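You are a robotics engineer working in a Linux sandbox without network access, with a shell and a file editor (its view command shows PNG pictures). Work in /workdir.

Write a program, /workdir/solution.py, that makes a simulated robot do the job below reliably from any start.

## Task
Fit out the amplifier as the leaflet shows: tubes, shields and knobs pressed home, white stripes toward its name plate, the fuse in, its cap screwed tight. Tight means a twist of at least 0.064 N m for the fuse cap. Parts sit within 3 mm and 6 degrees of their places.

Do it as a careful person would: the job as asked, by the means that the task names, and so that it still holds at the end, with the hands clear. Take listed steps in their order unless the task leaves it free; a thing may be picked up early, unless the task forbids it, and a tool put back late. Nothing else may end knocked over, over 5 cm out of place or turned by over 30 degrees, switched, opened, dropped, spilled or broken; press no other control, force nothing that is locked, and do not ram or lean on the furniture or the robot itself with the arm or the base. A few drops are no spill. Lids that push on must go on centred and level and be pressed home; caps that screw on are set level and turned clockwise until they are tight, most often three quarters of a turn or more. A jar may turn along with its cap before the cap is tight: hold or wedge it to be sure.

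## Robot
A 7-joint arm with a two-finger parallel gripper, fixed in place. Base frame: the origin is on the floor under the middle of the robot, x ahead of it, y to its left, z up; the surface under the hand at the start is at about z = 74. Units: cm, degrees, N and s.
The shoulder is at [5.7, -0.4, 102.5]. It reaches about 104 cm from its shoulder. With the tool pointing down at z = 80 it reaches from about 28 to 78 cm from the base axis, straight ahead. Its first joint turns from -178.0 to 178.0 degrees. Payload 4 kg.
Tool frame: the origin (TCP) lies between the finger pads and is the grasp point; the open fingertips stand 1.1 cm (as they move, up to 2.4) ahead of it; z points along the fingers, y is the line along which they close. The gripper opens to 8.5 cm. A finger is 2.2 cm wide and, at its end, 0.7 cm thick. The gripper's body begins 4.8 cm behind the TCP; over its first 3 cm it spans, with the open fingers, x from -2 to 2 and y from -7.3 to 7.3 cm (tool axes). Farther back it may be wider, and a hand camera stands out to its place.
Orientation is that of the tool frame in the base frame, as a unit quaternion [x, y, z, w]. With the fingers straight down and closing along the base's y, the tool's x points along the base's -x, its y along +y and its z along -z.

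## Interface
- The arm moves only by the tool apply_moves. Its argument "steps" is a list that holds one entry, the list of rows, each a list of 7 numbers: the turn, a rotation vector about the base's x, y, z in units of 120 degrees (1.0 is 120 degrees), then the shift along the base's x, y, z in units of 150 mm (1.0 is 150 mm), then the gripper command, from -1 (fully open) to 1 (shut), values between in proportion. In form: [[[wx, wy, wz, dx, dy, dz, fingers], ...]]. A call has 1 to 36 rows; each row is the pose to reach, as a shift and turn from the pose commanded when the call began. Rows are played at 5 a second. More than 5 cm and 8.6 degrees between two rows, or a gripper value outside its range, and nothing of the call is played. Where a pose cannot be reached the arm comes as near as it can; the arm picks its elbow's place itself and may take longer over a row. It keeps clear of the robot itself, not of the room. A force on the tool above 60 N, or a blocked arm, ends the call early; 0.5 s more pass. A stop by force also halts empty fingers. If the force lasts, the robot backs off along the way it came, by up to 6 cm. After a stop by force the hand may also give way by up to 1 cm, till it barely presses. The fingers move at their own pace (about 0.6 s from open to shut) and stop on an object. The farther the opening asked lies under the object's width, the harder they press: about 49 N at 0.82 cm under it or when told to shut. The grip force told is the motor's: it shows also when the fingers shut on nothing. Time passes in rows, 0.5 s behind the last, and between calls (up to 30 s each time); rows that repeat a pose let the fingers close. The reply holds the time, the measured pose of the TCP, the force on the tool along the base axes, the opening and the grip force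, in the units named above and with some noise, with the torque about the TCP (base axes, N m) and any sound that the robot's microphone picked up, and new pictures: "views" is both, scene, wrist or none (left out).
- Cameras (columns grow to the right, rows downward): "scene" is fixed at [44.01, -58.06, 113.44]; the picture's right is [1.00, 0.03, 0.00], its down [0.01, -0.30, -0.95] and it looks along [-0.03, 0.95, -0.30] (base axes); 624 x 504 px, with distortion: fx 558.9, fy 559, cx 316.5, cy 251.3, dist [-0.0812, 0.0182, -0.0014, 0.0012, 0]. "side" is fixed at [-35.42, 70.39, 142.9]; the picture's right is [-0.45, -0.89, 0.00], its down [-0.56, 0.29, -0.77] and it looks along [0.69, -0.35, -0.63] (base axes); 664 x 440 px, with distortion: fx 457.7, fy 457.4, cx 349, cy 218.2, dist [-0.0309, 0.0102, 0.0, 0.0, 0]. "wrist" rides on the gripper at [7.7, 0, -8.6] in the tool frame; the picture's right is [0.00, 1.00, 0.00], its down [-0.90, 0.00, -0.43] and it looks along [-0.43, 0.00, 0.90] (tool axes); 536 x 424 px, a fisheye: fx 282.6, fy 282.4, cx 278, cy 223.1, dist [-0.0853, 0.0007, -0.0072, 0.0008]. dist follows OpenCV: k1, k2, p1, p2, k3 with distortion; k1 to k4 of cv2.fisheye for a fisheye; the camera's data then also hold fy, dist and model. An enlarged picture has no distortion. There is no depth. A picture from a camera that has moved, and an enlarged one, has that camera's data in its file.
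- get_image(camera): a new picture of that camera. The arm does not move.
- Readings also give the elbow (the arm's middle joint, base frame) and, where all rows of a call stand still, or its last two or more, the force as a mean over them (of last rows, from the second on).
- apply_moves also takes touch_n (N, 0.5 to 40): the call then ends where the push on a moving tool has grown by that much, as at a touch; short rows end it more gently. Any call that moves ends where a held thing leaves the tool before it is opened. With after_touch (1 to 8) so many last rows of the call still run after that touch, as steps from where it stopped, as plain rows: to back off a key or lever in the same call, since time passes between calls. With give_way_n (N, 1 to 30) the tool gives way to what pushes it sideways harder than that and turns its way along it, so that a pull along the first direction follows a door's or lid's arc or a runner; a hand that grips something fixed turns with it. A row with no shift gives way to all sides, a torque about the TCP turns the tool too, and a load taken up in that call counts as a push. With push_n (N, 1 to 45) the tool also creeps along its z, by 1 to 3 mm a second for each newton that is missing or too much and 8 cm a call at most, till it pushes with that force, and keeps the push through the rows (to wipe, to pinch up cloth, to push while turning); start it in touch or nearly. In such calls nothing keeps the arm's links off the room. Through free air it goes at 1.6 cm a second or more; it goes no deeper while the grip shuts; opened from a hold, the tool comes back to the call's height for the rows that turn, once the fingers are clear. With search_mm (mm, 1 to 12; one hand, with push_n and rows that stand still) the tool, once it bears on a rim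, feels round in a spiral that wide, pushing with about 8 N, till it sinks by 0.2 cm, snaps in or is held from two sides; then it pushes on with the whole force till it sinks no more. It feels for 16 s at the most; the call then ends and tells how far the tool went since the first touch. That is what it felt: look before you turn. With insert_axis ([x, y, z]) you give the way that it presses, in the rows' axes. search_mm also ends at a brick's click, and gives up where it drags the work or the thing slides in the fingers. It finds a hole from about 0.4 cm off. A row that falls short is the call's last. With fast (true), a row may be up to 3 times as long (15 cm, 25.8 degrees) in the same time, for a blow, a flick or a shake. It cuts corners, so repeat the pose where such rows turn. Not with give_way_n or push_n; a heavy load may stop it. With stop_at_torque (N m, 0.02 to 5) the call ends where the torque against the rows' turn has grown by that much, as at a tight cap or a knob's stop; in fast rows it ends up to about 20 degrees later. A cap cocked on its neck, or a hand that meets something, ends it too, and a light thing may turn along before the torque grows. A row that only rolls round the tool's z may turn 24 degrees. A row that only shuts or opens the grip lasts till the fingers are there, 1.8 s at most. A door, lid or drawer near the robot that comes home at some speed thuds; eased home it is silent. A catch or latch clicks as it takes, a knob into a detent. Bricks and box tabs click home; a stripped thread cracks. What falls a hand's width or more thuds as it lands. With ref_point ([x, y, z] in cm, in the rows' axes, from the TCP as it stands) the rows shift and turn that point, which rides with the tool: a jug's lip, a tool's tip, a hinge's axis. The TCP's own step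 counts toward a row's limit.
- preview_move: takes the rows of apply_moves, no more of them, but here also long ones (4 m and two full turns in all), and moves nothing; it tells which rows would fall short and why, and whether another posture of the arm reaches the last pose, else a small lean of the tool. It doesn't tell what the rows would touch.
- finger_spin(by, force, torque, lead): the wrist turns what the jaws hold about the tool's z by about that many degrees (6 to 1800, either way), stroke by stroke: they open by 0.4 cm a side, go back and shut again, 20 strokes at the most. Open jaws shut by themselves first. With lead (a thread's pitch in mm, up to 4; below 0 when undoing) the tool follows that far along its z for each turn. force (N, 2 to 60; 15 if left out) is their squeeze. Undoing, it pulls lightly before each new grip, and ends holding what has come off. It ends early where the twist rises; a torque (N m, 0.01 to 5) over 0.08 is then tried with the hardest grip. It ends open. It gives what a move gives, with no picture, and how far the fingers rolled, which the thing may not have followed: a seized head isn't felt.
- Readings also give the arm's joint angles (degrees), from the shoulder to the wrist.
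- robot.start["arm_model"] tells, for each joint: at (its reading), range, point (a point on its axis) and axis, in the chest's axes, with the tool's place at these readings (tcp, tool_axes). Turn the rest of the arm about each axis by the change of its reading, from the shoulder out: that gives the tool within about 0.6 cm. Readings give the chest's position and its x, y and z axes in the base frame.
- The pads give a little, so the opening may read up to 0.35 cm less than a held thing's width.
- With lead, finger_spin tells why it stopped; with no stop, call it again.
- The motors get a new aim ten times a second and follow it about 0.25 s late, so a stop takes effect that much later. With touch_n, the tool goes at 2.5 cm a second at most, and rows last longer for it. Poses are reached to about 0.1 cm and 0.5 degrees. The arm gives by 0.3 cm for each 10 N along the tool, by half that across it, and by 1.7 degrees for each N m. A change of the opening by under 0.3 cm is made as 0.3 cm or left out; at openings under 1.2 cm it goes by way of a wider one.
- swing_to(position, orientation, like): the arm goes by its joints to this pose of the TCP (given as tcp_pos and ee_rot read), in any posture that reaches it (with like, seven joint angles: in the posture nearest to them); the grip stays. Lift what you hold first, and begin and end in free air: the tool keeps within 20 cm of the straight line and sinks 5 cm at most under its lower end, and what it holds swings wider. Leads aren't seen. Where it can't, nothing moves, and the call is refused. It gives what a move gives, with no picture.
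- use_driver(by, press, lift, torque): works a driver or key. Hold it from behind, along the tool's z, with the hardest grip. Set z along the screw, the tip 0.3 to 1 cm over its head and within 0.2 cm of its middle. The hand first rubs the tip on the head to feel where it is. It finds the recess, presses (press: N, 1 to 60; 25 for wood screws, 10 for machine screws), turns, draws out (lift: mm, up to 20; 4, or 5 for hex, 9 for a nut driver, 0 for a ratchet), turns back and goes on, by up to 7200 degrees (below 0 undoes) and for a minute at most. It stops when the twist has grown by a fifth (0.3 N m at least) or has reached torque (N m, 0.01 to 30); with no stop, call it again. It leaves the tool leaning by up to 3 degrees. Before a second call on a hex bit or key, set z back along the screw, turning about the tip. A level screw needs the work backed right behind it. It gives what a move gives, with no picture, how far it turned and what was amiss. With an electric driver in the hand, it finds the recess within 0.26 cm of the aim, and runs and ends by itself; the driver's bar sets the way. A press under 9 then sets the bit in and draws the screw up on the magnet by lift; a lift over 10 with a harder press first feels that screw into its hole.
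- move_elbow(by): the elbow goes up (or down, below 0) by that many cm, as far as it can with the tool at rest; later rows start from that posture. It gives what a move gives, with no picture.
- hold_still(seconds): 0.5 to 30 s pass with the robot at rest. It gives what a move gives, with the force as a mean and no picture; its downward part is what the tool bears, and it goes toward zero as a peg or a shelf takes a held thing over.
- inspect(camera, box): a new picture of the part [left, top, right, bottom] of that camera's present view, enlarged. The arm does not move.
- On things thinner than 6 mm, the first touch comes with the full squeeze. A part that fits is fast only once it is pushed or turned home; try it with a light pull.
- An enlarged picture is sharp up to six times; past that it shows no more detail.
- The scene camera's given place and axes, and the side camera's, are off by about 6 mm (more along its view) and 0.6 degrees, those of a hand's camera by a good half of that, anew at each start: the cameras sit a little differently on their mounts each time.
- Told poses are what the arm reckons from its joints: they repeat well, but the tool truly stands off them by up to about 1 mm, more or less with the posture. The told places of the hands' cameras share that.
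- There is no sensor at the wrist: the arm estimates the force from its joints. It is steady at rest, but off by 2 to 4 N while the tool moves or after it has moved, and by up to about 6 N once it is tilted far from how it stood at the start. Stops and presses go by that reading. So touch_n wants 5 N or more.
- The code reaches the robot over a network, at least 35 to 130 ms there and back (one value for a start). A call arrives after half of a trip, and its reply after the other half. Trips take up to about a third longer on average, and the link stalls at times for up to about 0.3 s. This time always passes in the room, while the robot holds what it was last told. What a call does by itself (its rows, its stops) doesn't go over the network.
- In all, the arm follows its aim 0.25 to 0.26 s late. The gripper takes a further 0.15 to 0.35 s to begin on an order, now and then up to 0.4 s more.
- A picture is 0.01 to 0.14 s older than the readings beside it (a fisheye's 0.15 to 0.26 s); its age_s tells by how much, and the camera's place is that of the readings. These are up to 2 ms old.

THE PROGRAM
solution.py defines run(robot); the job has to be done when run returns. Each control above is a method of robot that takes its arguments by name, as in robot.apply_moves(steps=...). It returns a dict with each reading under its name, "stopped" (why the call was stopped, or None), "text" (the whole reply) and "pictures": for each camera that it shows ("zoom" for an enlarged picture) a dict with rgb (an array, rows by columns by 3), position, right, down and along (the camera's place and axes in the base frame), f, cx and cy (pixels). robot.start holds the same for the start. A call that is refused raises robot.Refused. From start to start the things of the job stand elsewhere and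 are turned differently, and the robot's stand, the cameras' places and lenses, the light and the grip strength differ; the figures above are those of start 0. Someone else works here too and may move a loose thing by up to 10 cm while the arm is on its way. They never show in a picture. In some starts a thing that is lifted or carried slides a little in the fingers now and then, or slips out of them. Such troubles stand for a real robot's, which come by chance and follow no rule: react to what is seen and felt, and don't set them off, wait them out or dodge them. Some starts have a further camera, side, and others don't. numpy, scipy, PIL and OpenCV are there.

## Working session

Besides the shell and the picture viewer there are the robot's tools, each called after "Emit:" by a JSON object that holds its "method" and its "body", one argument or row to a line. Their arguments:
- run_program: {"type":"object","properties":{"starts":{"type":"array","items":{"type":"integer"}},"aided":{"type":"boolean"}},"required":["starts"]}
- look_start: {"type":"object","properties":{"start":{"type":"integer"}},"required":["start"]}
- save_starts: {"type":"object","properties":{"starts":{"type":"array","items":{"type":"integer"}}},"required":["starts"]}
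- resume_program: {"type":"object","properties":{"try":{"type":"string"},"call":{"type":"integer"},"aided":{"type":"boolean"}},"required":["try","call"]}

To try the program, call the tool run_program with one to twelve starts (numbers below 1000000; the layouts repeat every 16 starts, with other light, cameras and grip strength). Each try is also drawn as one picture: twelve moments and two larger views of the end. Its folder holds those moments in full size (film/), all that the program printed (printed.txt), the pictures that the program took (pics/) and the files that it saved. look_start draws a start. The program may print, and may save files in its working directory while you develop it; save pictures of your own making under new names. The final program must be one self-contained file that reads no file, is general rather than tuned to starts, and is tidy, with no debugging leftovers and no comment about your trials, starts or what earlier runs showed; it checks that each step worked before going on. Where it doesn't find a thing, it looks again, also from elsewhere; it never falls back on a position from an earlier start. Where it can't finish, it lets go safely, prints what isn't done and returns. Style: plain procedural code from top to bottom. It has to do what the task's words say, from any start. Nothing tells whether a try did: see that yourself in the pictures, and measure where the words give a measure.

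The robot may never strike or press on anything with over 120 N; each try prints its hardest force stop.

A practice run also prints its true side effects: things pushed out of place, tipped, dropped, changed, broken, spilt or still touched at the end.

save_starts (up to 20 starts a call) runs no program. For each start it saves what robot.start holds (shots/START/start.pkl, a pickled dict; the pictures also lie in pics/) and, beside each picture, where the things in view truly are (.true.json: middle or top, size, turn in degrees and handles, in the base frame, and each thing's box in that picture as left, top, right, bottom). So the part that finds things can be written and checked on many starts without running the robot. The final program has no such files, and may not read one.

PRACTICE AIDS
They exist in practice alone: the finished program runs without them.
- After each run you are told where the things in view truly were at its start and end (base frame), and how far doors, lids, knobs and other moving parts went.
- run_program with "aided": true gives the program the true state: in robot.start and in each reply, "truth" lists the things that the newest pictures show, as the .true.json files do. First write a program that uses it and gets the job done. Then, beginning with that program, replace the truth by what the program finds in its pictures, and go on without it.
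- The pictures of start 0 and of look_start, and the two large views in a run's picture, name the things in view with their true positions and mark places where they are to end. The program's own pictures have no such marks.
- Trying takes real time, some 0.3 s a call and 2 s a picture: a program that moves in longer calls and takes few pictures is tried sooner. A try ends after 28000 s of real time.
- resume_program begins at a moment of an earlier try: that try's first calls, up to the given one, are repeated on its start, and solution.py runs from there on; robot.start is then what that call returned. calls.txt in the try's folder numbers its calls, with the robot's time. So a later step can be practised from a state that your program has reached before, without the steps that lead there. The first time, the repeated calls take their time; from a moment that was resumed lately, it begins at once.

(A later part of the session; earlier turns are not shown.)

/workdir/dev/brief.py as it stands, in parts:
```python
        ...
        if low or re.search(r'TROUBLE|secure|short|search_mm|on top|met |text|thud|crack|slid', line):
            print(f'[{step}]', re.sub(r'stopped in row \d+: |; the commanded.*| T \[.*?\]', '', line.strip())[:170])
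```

```bash
cd /workdir && c() { sed -E 's/stopped in row [0-9]+: //; s/; the commanded.*//; s/ T \[[^]]*\]//' | cut -c1-190; }; awk '$1>=100 && $1<=215' runs/021_start23/log.txt | c; echo; awk '$1>=675 && $1<=700 || $1>=970 && $1<=1100' runs/021_start23/log.txt | grep -v "held\|push" | c; echo ----19; awk '$1>=595 && $1<=665 || $1>=1150 && $1<=1225' runs/021_start19/log.txt | c; grep -E " (119[0-9]|12[01][0-9])\.[0-9] s" runs/021_start19/calls.txt
```

```text
 109.6 found shield 0.71 foot [9.3, -14.7, 76.76] tilt 90.1 az 16 spin -163.0
 120.3 found fuse cap 0.77 foot [25.0, -17.52, 77.13] tilt 179.3 az -124 spin -45.2
 131.9 found knob 0.68 foot [30.47, -12.97, 75.34] tilt 2.0 az 84 spin 134.8
 143.4 found rectifier 0.61 foot [-37.27, 12.62, 75.63] tilt 89.8 az -114 spin -113.2
 153.8 found power tube 0.48 foot [-48.89, -18.29, 75.57] tilt 89.0 az 102 spin 102.7
 167.3 found shield 0.76 foot [9.05, 14.58, 76.71] tilt 90.4 az -13 spin -135.5
 167.3 ===== secure shield 0.19999999999999996
 180.4 located shield 0.71 0.07
 180.4 foot [9.32, -14.63, 76.75] tilt 90.1 az 15 spin -162.9
 180.4       truth: off [ 0.01 -0.03  0.18] tilt 90 90 yaw 62 -24.0
 191.3 last look 0.74 [-0.07  0.01 -0.01] [ 0.  -0.   0.5]
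 191.3       truth: off [-0.04 -0.03  0.17] tilt 90 90 yaw 63 -24.0
 194.4 met  F [0.3, -2.6, 4.6] gap 4.0 stop: the force on the tool changed by as much as was asked
 194.4 TROUBLE the hand met something on its way down to the shield
 194.4 ===== rectifier (-5.2, 5.5, 81.4)
 212.9 located rectifier 0.65 0.05
 212.9 stripe [ 0.11  0.09 10.4 ]
 212.9 foot [-37.28, 12.59, 75.59] tilt 89.4 az -114 spin -23.9
 212.9       truth: off [-0.03  0.03  0.06] tilt 89 90 yaw -159 -159.0
 212.9 move: pitch 45 cost 8.4 open 1.1 to [-31.5  -7.5  75.6] tilt 0

 683.8 located shield -0.09 0.13
 683.8 better 0.68 1.74 1.0
 691.0 located shield 0.64 0.03
 691.0 foot [8.81, -12.89, 76.67] tilt 90.0 az 14 spin -154.4
 691.0       truth: off [0.03 0.04 0.1 ] tilt 90 90 yaw 71 -31.0
 691.0 move: pitch 90 cost 9.3 open 1.1 to [-38.3  -5.8  75.4] tilt 90
 981.2 located shield -0.08 0.1
 981.2 better 0.21 4.96 163.0
 981.2 TROUBLE the shield is not where it was
 997.2 found shield 0.68 foot [10.18, 23.0, 75.48] tilt 89.6 az 5 spin 6.6
1008.2 located shield 0.8 0.03
1008.2 foot [10.18, 23.03, 75.46] tilt 90.1 az 5 spin 178.7
1008.2       truth: off [0.06 0.07 0.09] tilt 90 90 yaw 44 -40.0
1008.2 move: pitch 90 cost 6.6 open 1.1 to [-38.3  -4.3  75.4] tilt 90
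1014.3 last look 0.72 [-0.02 -0.02  0.  ] [-0.  0. -0.]
1014.3       truth: off [0.04 0.05 0.09] tilt 90 90 yaw 44 -40.0
1021.3 shut 6.41 49.2 [-0.4, -1.1, 0.9] [-0.02 -0.06  0.  ]
1023.5       truth: off [0.   0.03 0.11] tilt 90 90 yaw 102 -41.0
1036.1       truth: off [-0.03  0.08  0.07] tilt 90 90 yaw 41 -139.0
1040.0 touch [-38.28, -4.26, 75.47] F [0.1, 0.8, 2.6] gap 6.41 stop: the force on the tool changed by as much as was asked
1050.1 located shield 0.25 0.12
1050.1 better 0.6 6.39 179.0
1050.1 foot [-37.91, -10.67, 75.49] tilt 90.6 az 86 spin -92.3
1050.1       truth: off [-0.01 -0.02  0.09] tilt 91 90 yaw 133 -139.0
1050.1 move: pitch 90 cost 6.1 open 1.1 to [-39.5  -9.5  75.4] tilt 90
1056.8 last look 0.58 [-0.03  0.04  0.  ] [-0.  -0.   0.1]
1056.8       truth: off [-0.03  0.03  0.1 ] tilt 91 90 yaw 133 -139.0
1063.3 shut 6.37 49.8 [-0.5, 0.7, 0.6] [-0.09  0.   -0.01]
1065.5       truth: off [-0.1   0.07  0.06] tilt 91 90 yaw 124 -139.0
1076.7       truth: off [ 0.02 -0.03  0.08] tilt 90 91 yaw 144 7.0
1080.6 touch [-39.56, -9.49, 75.5] F [-0.8, 0.0, 1.2] gap 6.37 stop: the force on the tool changed by as much as was asked
1091.8 located shield -0.08 0.21
1091.8 better 0.73 6.57 179.0
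1091.8 foot [-44.59, -13.75, 75.58] tilt 90.4 az 51 spin -127.8
1091.8       truth: off [-0.04  0.11  0.19] tilt 90 90 yaw 97 7.0
1091.8 move: pitch 45 cost 6.5 open 1.1 to [-44.5 -12.   74. ] tilt 0
----19
 598.5 last look 0.74 [ 0.  0. -0.] [-0. -0. -0.]
 598.5       truth: off [ 0.09 -0.02 -0.02] tilt 0 0 yaw -67 -67.0
 605.1 shut 3.12 45.9 [1.3, 0.9, 1.6] [0.03 0.01 0.01]
 607.6       truth: off [0.07 0.02 0.03] tilt 0 0 yaw -67 -67.0
 607.6 held 0.53 foot [-0.01  0.    0.01] turn [-0.1 -0.3 -0. ]
 615.6       truth: off [-0.08  0.05  0.24] tilt 1 0 yaw -45 -45.0
 615.6 held 0.59 foot [ 0.05 -0.01  0.08] turn [ 0.1 -0.7  0. ]
 620.6 touch [5.15, 5.49, 80.78] F [1.4, 1.4, 5.3] gap 3.12 stop: the force on the tool changed by as much as was asked
 622.7 nudged {} [5.16, 5.48, 80.77] F [1.1, 2.6, 6.5] gap 3.12 stop: None []
 641.2 nudged {'search_mm': 5} [5.36, 5.44, 80.73] F [1.4, 3.3, 10.1] gap 3.12 stop: None ['the tool went since the first touch: [0.03, -0.25, -0.04]']
 643.7       truth: off [-0.01  0.08  0.15] tilt 3 4 yaw -45 -45.0
 643.7 held 0.45 foot [0.24 0.01 0.02] turn [-0.1  2.5  0. ]
 644.6 short 0.38 [ 0.4 -0.8  0.3] chest axes: [[1.0, 0.0, 0.0], [0.0, 1.0, 0.0], [0.0, 0.0, 1.0]]
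 646.5       truth: off [-0.01  0.08  0.25] tilt 0 1 yaw -45 -45.0
 646.5 held 0.57 foot [0.05 0.01 0.01] turn [-0.2  0.4  0. ]
 651.5 touch [5.11, 5.52, 80.74] F [-0.7, -0.2, 4.7] gap 3.12 stop: the force on the tool changed by as much as was asked
 653.2 push 14 [5.11, 5.54, 80.7] F [-2.2, -2.3, 14.2] gap 3.12 stop: None []
 655.0 push 22 [5.07, 5.48, 80.61] F [-4.7, -4.1, 21.6] gap 3.12 stop: None ['heard: snap']
 656.5 unloaded [5.07, 5.48, 80.61] F [-1.6, 1.3, 0.2] gap 3.12 stop: None []
 663.8 stripe [0.69 0.   1.94]
 663.8 check 0.44 [-0.02 -0.02 -0.01] 0.1 foot [5.19, 5.47, 80.39] tilt 0.0 az 0 spin -0.3
 663.8 ===== small tube (-5.5, -1.8, 81.1)
 663.8 move: pitch 0 cost 2.0 open 1.1 to [-5.5 -1.8 80.4] tilt 0
1150.1 push 14 [5.54, -1.71, 80.06] F [0.1, -2.2, 13.9] gap 2.76 stop: None []
1151.8 push 22 [5.55, -1.69, 80.05] F [-1.1, -4.2, 21.7] gap 2.76 stop: None []
1153.6 push 30 [5.52, -1.68, 80.07] F [-2.4, -5.9, 29.5] gap 2.76 stop: None []
1155.3 push 37 [5.56, -1.76, 79.93] F [-3.1, -7.4, 36.8] gap 2.76 stop: None ['heard: snap']
1156.8 unloaded [5.56, -1.76, 79.93] F [3.3, 1.0, 2.1] gap 2.76 stop: None []
1163.7 check 0.71 [-0.03  0.01  0.02] 0.1 foot [5.47, -1.79, 80.22] tilt 0.0 az 0 spin 0.0
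1163.7 ===== fuse (-12.45, -5.0, 82.0)
1163.7 move: pitch 0 cost 4.8 open 1.1 to [-12.4  -5.   80.2] tilt 0
1179.4 last look 0.6 [-0.01 -0.05 -0.  ] [ 0.  0. -0.]
1179.4       truth: off [ 0.06 -0.07  0.01] tilt 0 0 yaw -45 -45.0
1184.3 shut 0.6 44.8 [0.3, 1.7, 1.7] [-0.03  0.    0.02]
1186.8       truth: off [ 0.08 -0.07 -0.02] tilt 0 1 yaw -45 -45.0
1186.8 held 0.5 foot [ 0.   -0.02  0.  ] turn [ 0.1 -0.1 -0. ]
1195.5       truth: off [ 0.06 -0.02  0.02] tilt 0 1 yaw 45 45.0
1195.5 held 0.51 foot [-0.01 -0.    0.  ] turn [ 0.1 -0.3  0. ]
1202.5 touch [-12.5, -4.95, 80.21] F [1.0, 1.3, 6.0] gap 0.6 stop: None []
1209.0 short 10.44 [  6.6 -16.9 105.2] chest axes: [[1.0, 0.0, 0.0], [0.0, 1.0, 0.0], [0.0, 0.0, 1.0]]
1216.2 check 0.64 [-0.07 -0.01 -0.02] 0.3 foot [-12.52, -5.01, 80.18] tilt 0.0 az 0 spin 0.0
1216.2 ===== fuse cap (-12.45, -5.0, 82.0)
693 1192.5 s swing_to
694 1194.4 s apply_moves
695 1195.5 s hold_still
696 1195.6 s inspect
697 1197.0 s apply_moves
698 1202.5 s apply_moves
699 1204.1 s apply_moves
700 1205.0 s apply_moves
701 1207.0 s apply_moves
702 1209.0 s apply_moves
703 1215.1 s swing_to
704 1216.2 s hold_still
705 1216.3 s inspect
706 1217.6 s apply_moves
```

```bash
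cd /workdir && ls && wc -l src/*.py && cat build.sh
```

```text
__pycache__
build.sh
dev
mont.py
pics
runs
shots
solution.py
src
start0
tmp
   20 src/00_head.py
   87 src/10_geometry.py
   51 src/20_kinematics.py
  102 src/30_shapes.py
  132 src/35_world.py
  164 src/40_motion.py
  269 src/50_vision.py
  129 src/55_amplifier.py
  286 src/60_parts.py
   48 src/65_stripes.py
  175 src/70_planning.py
  189 src/80_handling.py
  141 src/85_fitting.py
   40 src/90_main.py
 1833 total
#!/bin/bash
# build.sh [extra dev files]  -> solution.py
cd /workdir; cat src/*.py "$@" > solution.py; python3 -m py_compile solution.py
```

```bash
cd /workdir && cat src/00_head.py src/10_geometry.py src/20_kinematics.py src/30_shapes.py src/35_world.py
```

```text
"""Fits out the tube amplifier in the order of its leaflet.

The hand camera finds the amplifier and is calibrated on its sockets. Every part is found by fitting its
outline to pictures, stood upright first if it lies, taken from above, measured in the hand, pressed or
screwed home, and checked in place. Lengths are in cm, angles in degrees, poses are 4 x 4 matrices.
"""
from contextlib import contextmanager, suppress
from types import SimpleNamespace

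import cv2
import numpy as np
from scipy import ndimage
from scipy.optimize import least_squares
from scipy.spatial.transform import Rotation


class Trouble(Exception):
    """A step did not work out; the message says how."""


# ---------------------------------------------------------------- geometry

EX, EY, EZ = np.eye(3)


def unit(v):
    v = np.asarray(v, float)
    return v / np.maximum(np.linalg.norm(v, axis=-1, keepdims=True), 1e-12)


def pose(rotation=np.eye(3), position=(0, 0, 0)):
    """One 4 x 4 pose, or a stack of them."""
    rotation, position = np.asarray(rotation, float), np.asarray(position, float)
    result = np.zeros(np.broadcast_shapes(rotation.shape[:-2], position.shape[:-1]) + (4, 4))
    result[..., :3, :3], result[..., :3, 3], result[..., 3, 3] = rotation, position, 1
    return result


def shift(vector):
    return pose(position=vector)


def turn(axis, degrees=1.0):
    """The pose that turns about an axis through the origin."""
    vector = np.asarray(axis, float) * np.radians(degrees)[..., None]
    return pose(Rotation.from_rotvec(vector.reshape(-1, 3)).as_matrix().reshape(vector.shape + (3,)))


def inverse(frame):
    rotation = np.swapaxes(frame[..., :3, :3], -1, -2)
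    return pose(rotation, -(rotation @ frame[..., :3, 3:])[..., 0])


def place(frame, points):
    """Points of a frame (or of each frame of a stack) in its parent's axes."""
    points = np.asarray(points, float)
    if points.ndim == 1:
        return frame[..., :3, :3] @ points + frame[..., :3, 3]
    return points @ np.swapaxes(frame[..., :3, :3], -1, -2) + frame[..., None, :3, 3]


def twist(step):
    """The pose for a small step: three shifts in cm, then three turns in degrees."""
    return shift(step[:3]) @ turn(step[3:])


def turn_between(first, second):
    """The rotation vector in degrees that takes the first orientation to the second."""
    change = second[..., :3, :3] @ np.swapaxes(first[..., :3, :3], -1, -2)
    return Rotation.from_matrix(change.reshape(-1, 3, 3)).as_rotvec(degrees=True).reshape(change.shape[:-1])


def angle(first, second):
    return np.degrees(np.arccos(np.clip(np.sum(unit(first) * unit(second), axis=-1), -1, 1)))


def bearing(vector):
    return np.degrees(np.arctan2(vector[..., 1], vector[..., 0]))


def wrapped(degrees):
    return (degrees + 180) % 360 - 180


def ring(degrees):
    """Level unit vectors with these bearings."""
    radians = np.radians(degrees)
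    return np.stack([np.cos(radians), np.sin(radians), np.zeros_like(radians)], axis=-1)


def grid(*ranges):
    """All combinations of the given values, one to a row."""
    return np.stack(np.meshgrid(*ranges, indexing="ij"), axis=-1).reshape(-1, len(ranges)).astype(float)


def distance(first, second):
    return np.linalg.norm(first[..., :3, 3] - second[..., :3, 3], axis=-1)


def between(first, second, step=3.0, step_degrees=6.0):
    """Poses along the straight way from the first pose (left out) to the second."""
    rotation = turn_between(first, second)
    count = int(np.ceil(max(distance(first, second) / step, np.linalg.norm(rotation) / step_degrees, 1)))
    share = np.arange(1, count + 1)[:, None] / count
    return pose((turn(rotation * share) @ first)[:, :3, :3], first[:3, 3] + share * (second - first)[:3, 3])


# ---------------------------------------------------------------- the arm's joints

JOINT_MARGIN = np.array([10, 10, 10, 12, 12, 7, 14])
# For each joint, the range that it works well in and how many degrees beyond it cost one unit.
# Past the first joint's range, the upper arm has to dodge the mast on the robot's stand.
EASY_JOINTS = np.array([[-120, 100, 6], [-90, 90, 30], [-60, 60, 30], [30, 150, 15], [-70, 70, 40], [25, 100, 11],
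                        [-130, 130, 30]])
FINGERS_DOWN = turn(EY, 180)


def arm_chain(job, joints):
    """For a stack of joint angles: the tool's poses, and each joint's point and axis."""
    model = job.arm
    frame = np.tile(job.chest, (len(joints), 1, 1))
    points, axes = [], []
    for index, (point, axis) in enumerate(zip(model["point"], unit(model["axis"]))):
        points.append(place(frame, point))
        axes.append(frame[:, :3, :3] @ axis)
        frame = frame @ shift(point) @ turn(axis, joints[:, index] - model["at"][index]) @ shift(-point)
    return frame @ pose(model["tool_axes"].T, model["tcp"]), np.stack(points, 1), np.stack(axes, 1)


def solve_joints(job, targets, joints):
    """Joint angles near the given ones for each target pose, and whether they reach it well inside their ranges."""
    joints = np.array(np.broadcast_to(joints, (len(targets), 7)), float)
    ease = np.array([1, 1, 0.25, 1, 1, 1, 1])
    for _ in range(16):
        tools, points, axes = arm_chain(job, joints)
        error = np.hstack([(targets - tools)[:, :3, 3] / 30, np.radians(turn_between(tools, targets))])
        jacobian = np.concatenate([np.cross(axes, tools[:, None, :3, 3] - points) / 30, axes], axis=2) * ease[:, None]
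        normal = np.swapaxes(jacobian, 1, 2) @ jacobian + 0.002 * np.eye(6)
        step = np.degrees(jacobian @ np.linalg.solve(normal, error[..., None]))[..., 0] * ease
        joints = wrapped(joints + step * np.minimum(1, 35 / (np.abs(step).max(axis=1, keepdims=True) + 1e-9)))
    low, high = job.arm["range"].T
    inside = np.all((joints > low + JOINT_MARGIN) & (joints < high - JOINT_MARGIN), axis=1)
    return joints, inside & (np.abs(error).max(axis=1) < 0.004)


def postures(job, targets):
    """Elbow-up joint angles for each target pose, and a cost that is infinite out of reach."""
    wrists = place(targets, [0, 0, -31]) - place(job.chest, job.arm["point"][1])
    joints = np.tile([0.0, 35, 0, 80, 0, 65, 0], (len(targets), 1))
    joints[:, 0] = bearing(wrists)
    tools = arm_chain(job, joints)[0]
    joints[:, 6] = -np.sum(turn_between(tools, targets) * tools[:, :3, 2], axis=1)
    joints, reached = solve_joints(job, targets, joints)
    low, high, slack = EASY_JOINTS.T
    strain = np.sum(np.abs(joints - np.clip(joints, low, high)) / slack, axis=1)
    return joints, np.where(reached & (joints[:, 5] > 8) & (joints[:, 0] < 116), strain, np.inf)


# ---------------------------------------------------------------- the things and their sizes

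# The amplifier's frame lies on the floor under the middle of the chassis; the name plate faces its -y.
TABLE_TOP, BOARD_TOP, BLOCK_TOP, RACK_TOP, CHASSIS_TOP = 74.0, 75.2, 76.4, 76.6, 80.2
SURFACES = [((-200, 200), (-200, 200), TABLE_TOP), ((-36, 36), (-14, 14), BOARD_TOP), ((30, 33), (-9, -6), BLOCK_TOP),
            ((-34.5, -22), (-11, 11), RACK_TOP), ((-17, 17), (-10, 10), CHASSIS_TOP)]
FURNITURE = [((-200, -54.5), (-200, -19.8), 89.5), ((-200, -60), (-8, 80), 112)]  # the cabinet and plant by the table
BIG_SOCKETS = [(x, 5.5, 81.4) for x in (-5.2, 0.0, 5.2)]
SMALL_SOCKETS = [(x, -1.8, 81.1) for x in (-5.5, 0.0, 5.5)]
FUSE_HOLDER = (-12.45, -5.0, 82.0)
SHAFTS = [(7.0, -7.2, 81.75), (13.5, -7.2, 81.75)]
BIG_HOLES = [(-31.5, y, RACK_TOP) for y in (-7.5, 0.0, 7.5)]
SMALL_HOLES = [(-24.5, y, RACK_TOP) for y in (-7.5, 0.0, 7.5)]
FUSE_HOLES = [(31.5, -7.5, BLOCK_TOP)]
LEAFLET_FACE = np.array([[-21, 0, 74.4], [21, 0, 74.4], [21, 15, 100.4], [-21, 15, 100.4]])
BASKET_RIM = np.array([[-12.4, -15.4, 83], [12.4, -15.4, 83], [12.4, 15.4, 83], [-12.4, 15.4, 83]])


def round_shape(hull, rims, sides=None, opaque=None, paint=(), stripe=None, **more):
    """A thing that is round about its z axis, made of pieces (foot, head, radius at foot, radius at head).

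    hull: the room it takes; rims: the circles (height, radius) that it shows; sides: the pieces whose sides
    show; opaque: the pieces that hide others; paint: pieces with their colour.
    """
    sides = sides or hull
    return SimpleNamespace(hull=hull, rims=np.array(rims), sides=sides, opaque=np.array(opaque or sides), paint=paint,
                           length=hull[-1][1], radius=max(max(piece[2:]) for piece in hull), stripe=stripe,
                           stripe_seen=False, **more)


def stripe_along(corners, width):
    """A stripe on a part's -y side through these corners (radius, height): its points, directions and normals."""
    corners = np.array([[0, -radius, height] for radius, height in corners])
    points = np.vstack([np.linspace(start, end, 13)[2:-2] for start, end in zip(corners, corners[1:])])
    directions = np.repeat(unit(np.diff(corners, axis=0)), 9, axis=0)
    return SimpleNamespace(points=points, directions=directions, normals=np.cross(EX, directions), width=width)


def big_tube(length, upper_disc, shoulder, crown, colour):
    base, cone = (1.0, 2.98, 1.58, 1.58), (shoulder, crown, 1.57, 1.13)
    return round_shape(
        hull=[(0, 1.0, 0.98, 0.98), (1.0, shoulder + 0.3, 1.6, 1.6), (shoulder + 0.3, length, 1.3, 1.3)],
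        rims=[(1.0, 1.58), (2.98, 1.58), (3.73, 1.355), (upper_disc, 1.355), (crown - 0.07, 1.1)],
        sides=[base, (3.5, shoulder, 1.58, 1.58), cone],
        opaque=[(0, 1.0, 0.9, 0.9), base, (3.65, 3.73, 1.35, 1.35), (3.73, upper_disc, 0.7, 0.7),
                (upper_disc - 0.08, upper_disc, 1.35, 1.35), (shoulder - 0.1, crown - 0.07, 1.45, 1.1)],
        paint=[(base, colour)], width=3.16, grip=(1.0, shoulder), holes=BIG_HOLES, sink=1.0, seat=80.4,
        stripe=stripe_along([(1.62, 1.1), (1.62, 2.88)], 0.4))


# A part's origin is the middle of its foot, and its stripe faces its -y. grip: between which
# heights it may be held; holes: where it can stand, sink: how deep; seat: its foot's height when it is home.
SHAPES = {
    "rectifier": big_tube(8.1, 6.8, 7.08, 7.82, "red"),
    "power tube": big_tube(9.9, 7.59, 8.42, 9.52, "black"),
    "small tube": round_shape(
        hull=[(0, 0.7, 0.65, 0.65), (0.7, 5.6, 1.05, 1.05)],
        rims=[(0.7, 1.05), (1.1, 1.05), (1.85, 0.89), (4.0, 0.89), (4.68, 0.9), (5.36, 0.72)],
        sides=[(0.7, 4.68, 1.05, 1.05), (4.68, 5.36, 0.9, 0.72)],
        opaque=[(0, 0.7, 0.6, 0.6), (0.7, 1.1, 1.05, 1.05), (1.77, 1.85, 0.89, 0.89), (1.85, 4.0, 0.5, 0.5),
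                (3.92, 4.0, 0.89, 0.89), (4.68, 5.36, 0.9, 0.72)],
        width=2.1, grip=(1.4, 4.7), holes=SMALL_HOLES, sink=0.7, seat=80.4),
    "shield": round_shape(
        hull=[(0, 6.4, 1.44, 1.44)], rims=[(0, 1.3), (0, 1.44), (1.1, 1.47), (6.4, 1.44), (6.4, 0.49)],
        paint=[((0, 6.4, 1.44, 1.44), "metal")], width=2.88, grip=(1.3, 6.4), holes=[], sink=0.0, seat=80.2),
    "fuse": round_shape(
        hull=[(0, 3.2, 0.315, 0.315)], rims=[(height, 0.315) for height in (0, 0.6, 2.6, 3.2)],
        opaque=[(0, 0.6, 0.315, 0.315), (2.6, 3.2, 0.315, 0.315)],
        width=0.63, grip=(0.0, 3.2), holes=FUSE_HOLES, sink=1.2, seat=80.2),
    "fuse cap": round_shape(
        hull=[(0, 1.15, 1.15, 1.15), (1.15, 3.0, 1.19, 1.19)], rims=[(0, 0.81), (0, 1.15), (2.96, 1.14), (3.0, 0.825)],
        opaque=[(0, 2.96, 1.15, 1.15)],
        paint=[((0, 3.0, 1.15, 1.15), "black"), ((3.0, 3.01, 0.8, 0.0), "yellow"), ((-0.01, 0, 0.0, 1.1), "black")],
        width=2.36, grip=(0.2, 3.0), holes=[], sink=0.0, seat=80.8),
    "knob": round_shape(
        hull=[(0, 0.42, 1.24, 1.24), (0.42, 1.83, 1.06, 1.05)], rims=[(0, 0.33), (0, 1.24), (0.42, 1.24), (1.83, 1.03)],
        paint=[((0.42, 1.83, 1.06, 1.05), "black"), ((1.83, 1.84, 1.0, 0.1), "black"), ((-0.01, 0, 0.1, 1.2), "black")],
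        width=2.12, grip=(0.5, 1.8), holes=[], sink=0.0, seat=80.5,
        stripe=stripe_along([(1.09, 0.42), (1.09, 1.86), (0.08, 1.86)], 0.24)),
}

# Fittings have their origin at their top.
BIG_SOCKET = round_shape(hull=[(-1.2, 0, 1.653, 1.653)], rims=[(0, 1.653), (0, 1.06)])
SMALL_SOCKET = round_shape(hull=[(-0.9, 0, 1.223, 1.223)], rims=[(0, 1.223), (0, 0.73)])
HOLDER = round_shape(hull=[(-1.8, -1.45, 1.1, 1.1), (-1.45, 0, 0.68, 0.68)], rims=[(-1.8, 1.1), (-1.45, 1.1), (0, 0.68), (0, 0.46)])
SHAFT = round_shape(hull=[(-1.55, -1.35, 0.6, 0.6), (-1.35, 0, 0.3, 0.3)], rims=[(-1.35, 0.295)], sides=[(-1.35, -0.25, 0.295, 0.295)])
FITTINGS = ([(BIG_SOCKET, spot) for spot in BIG_SOCKETS] + [(SMALL_SOCKET, spot) for spot in SMALL_SOCKETS]
            + [(HOLDER, FUSE_HOLDER)] + [(SHAFT, spot) for spot in SHAFTS])

# The leaflet's steps: the kind of part and the fitting that it goes to.
STEPS = ([("rectifier", FITTINGS[0])] + [("power tube", fitting) for fitting in FITTINGS[1:3]]
         + [(kind, fitting) for kind in ("small tube", "shield") for fitting in FITTINGS[3:6]]
         + [("fuse", FITTINGS[6]), ("fuse cap", FITTINGS[6])] + [("knob", fitting) for fitting in FITTINGS[7:]])
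CAP_TRAVEL, CAP_PITCH, CAP_TORQUE = 0.45, 1.5, 0.15  # cm of thread, mm a turn, N m
WORK_AREA = ((-53.5, -20.5), (54.0, 25.0))
CLEAR_MATCH, SURE_MATCH, FAINT_MATCH = 0.5, 0.38, 0.25

# The hand camera's place on the tool, as its readings give it.
CAMERA_MOUNT = pose(np.array([[0, 1, 0], [-0.9026, 0, -0.4305], [-0.4305, 0, 0.9026]]).T, (7.7, 0, -8.63))
FULL_OPENING = 8.5


# ---------------------------------------------------------------- obstacles

def box(frame, *spans):
    """An obstacle (pose of its middle, half sizes, whether it is round) from its spans along x, y and z."""
    low, high = np.sort(np.array(spans, float)).T
    return frame @ shift((low + high) / 2), (high - low) / 2, False


def drum(frame, radius, heights):
    return box(frame, (-radius, radius), (-radius, radius), heights)[:2] + (True,)


def hull_drums(shape, frame):
    return [drum(frame, max(lower, upper), (foot, head)) for foot, head, lower, upper in shape.hull]


def fixed_things(job):
    found = [box(job.amp, xs, ys, (0, top)) for xs, ys, top in SURFACES + FURNITURE] + job.bystanders
    for side in (-1, 1):
        found.append(box(job.amp, (9.3 * side, 16.1 * side), (3.7, 7.7), (CHASSIS_TOP, 87.2)))
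        found.append(box(job.amp, (9.8 * side, 15.6 * side), (2.2, 9.2), (CHASSIS_TOP, 86.8)))
    for shape, spot in FITTINGS:
        found += hull_drums(shape, job.amp @ shift(spot))
    return found


def obstacles(job, without=()):
    """All that is known to be in the room, apart from the given parts and the one in the hand."""
    column = [drum(shift(place(job.chest, job.arm["point"][0]) * [1, 1, 0]), 9.0, (0, 110))]
    found = column if job.amp is None else column + fixed_things(job)
    for part in job.parts:
        if part is not job.held and not any(part is other for other in without):
            found += hull_drums(part.shape, part.pose)
    return found


def clearance(things, points, margins=0.0, cap=3.0):
    """For each row of points (rows x points x 3), the least room left between its points and the things."""
    flat = points.reshape(-1, 3).astype(np.float32)
    margins = np.broadcast_to(margins, points.shape[:-1]).ravel()
    room = np.full(len(flat), cap, np.float32)
    for frame, half, is_round in things:
        extent = np.abs(frame[:3, :3]) @ half + cap
        near = np.flatnonzero(flat[:, 2] - margins < frame[2, 3] + extent[2])
        for axis in (0, 1):
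            near = near[np.abs(flat[near, axis] - frame[axis, 3]) - margins[near] < extent[axis]]
        local = np.abs(place(inverse(frame), flat[near]))
        if is_round:
            local, half = np.column_stack([np.hypot(local[:, 0], local[:, 1]), local[:, 2]]), half[1:]
        beyond = local - half
        gap = np.linalg.norm(np.maximum(beyond, 0), axis=1) + np.minimum(beyond.max(axis=1), 0)
        room[near] = np.minimum(room[near], gap - margins[near])
    return room.reshape(points.shape[:-1]).min(axis=-1)


def ray_spans(things, starts, rays, shrink=0.0):
    """Where each ray enters and leaves each thing, in lengths of the ray (things x rays); a miss leaves first."""
    frames = inverse(np.array([thing[0] for thing in things]))
    half = np.array([thing[1] for thing in things])[:, None] - shrink
    is_round = np.array([thing[2] for thing in things])
    starts = place(frames, np.broadcast_to(starts, rays.shape))
    rays = rays @ np.swapaxes(frames[:, :3, :3], 1, 2) + 1e-9
    middle, reach = -starts / rays, half / np.abs(rays)
    flat_starts, flat_rays = starts[is_round, :, :2], rays[is_round, :, :2]
    pace = np.sum(flat_rays ** 2, axis=-1)
    closest = -np.sum(flat_starts * flat_rays, axis=-1) / pace
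    inside = (half[is_round, :, 0] ** 2 - np.sum((flat_starts + closest[..., None] * flat_rays) ** 2, axis=-1)) / pace
    middle[is_round, :, :2] = closest[..., None]
    reach[is_round, :, :2] = (np.sign(inside) * np.sqrt(np.abs(inside)))[..., None]
    return (middle - reach).max(axis=-1), (middle + reach).min(axis=-1)


def out_of_sight(things, points, eye):
    enter, leave = ray_spans(things, points, eye - points, shrink=0.06)
    return np.any((enter < leave) & (leave > 0) & (enter < 1), axis=0)


def surface_height(job, points):
    """The height of the surface under each point."""
    x, y, _ = np.moveaxis(place(inverse(job.amp), points), -1, 0)
    height = np.zeros(x.shape)
    for (left, right), (front, back), top in SURFACES:
        height[(x > left) & (x < right) & (y > front) & (y < back)] = top
    return height


def fingertip_reach(opening):
    """How far the fingertips stand ahead of the TCP at this opening."""
    return np.sqrt(5.75 ** 2 - (opening / 2 - 0.57) ** 2) - 3.3


def hand_boxes(opening, tool=np.eye(4)):
    """The fingers from their tips back (four boxes each), then the palm and what is mounted on the hand."""
    tip, inner = fingertip_reach(opening), opening / 2
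    found = []
    for width, outer, heights in ((1.1, inner + 0.75, (tip - 0.8, tip)), (1.1, inner + 1.35, (tip - 4.2, tip - 0.7)),
                                  (1.5, inner + 3.2, (tip - 5.6, tip - 4.1)), (1.95, inner / 2 + 5.3, (-8.6, tip - 5.6))):
        found += [box(tool, (-width, width), (side * inner, side * outer), heights) for side in (-1, 1)]
    return found + [box(tool, (-2, 2), (-2, 2), (-9, -4.8)), box(tool, (-5.3, -3), (-1.7, 1.7), (-11.8, -8.1)),
                    box(tool, (6.5, 9.8), (-1.3, 1.3), (-14.1, -8.3)), box(tool, (3, 7.8), (-4.5, 4.5), (-16.4, -14.1))]


def hand_points(opening):
    """Points all over the hand and wrist in the tool's frame, and the room that each needs."""
    points, margins = [], []
    for index, (frame, half, _) in enumerate(hand_boxes(opening)):
        spacing, margin = (0.56, 0.0) if index < 2 else (0.85, 0.1) if index < 4 else (1.5, 0.35) if index < 9 else (1.7, 0.7)
        lattice = grid(*[np.linspace(-1, 1, int(np.ceil(2 * size / spacing)) + 1) for size in half])
        lattice = lattice[np.abs(lattice).max(axis=1) == 1]
        points.append(place(frame, lattice * half))
        margins.append(np.full(len(lattice), margin))
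    points.append(np.outer([-11.5, -14, -17, -20, -24, -28, -31], EZ))
    margins.append([4.6, 4.6, 4.8, 5.0, 5.5, 6.0, 7.0])
    return np.vstack(points), np.concatenate(margins)


def hull_points(shape):
    """Points all over a part, in its own frame."""
    return np.vstack([ring(np.arange(0, 360, 30)) * max(lower, upper) + height * EZ
                      for foot, head, lower, upper in shape.hull
                      for height in np.linspace(foot, head, int(head - foot) + 2)])


def hand_clearance(job, tools, opening, things):
    """The room round the hand, with the part that it holds, at each of the tool's poses."""
    points, margins = hand_points(opening)
    if job.held:
        carried = place(job.in_hand, hull_points(job.held.shape))
        points, margins = np.vstack([points, carried]), np.concatenate([margins, np.zeros(len(carried))])
    return clearance(things + job.unexplored, place(tools, points), margins)
```

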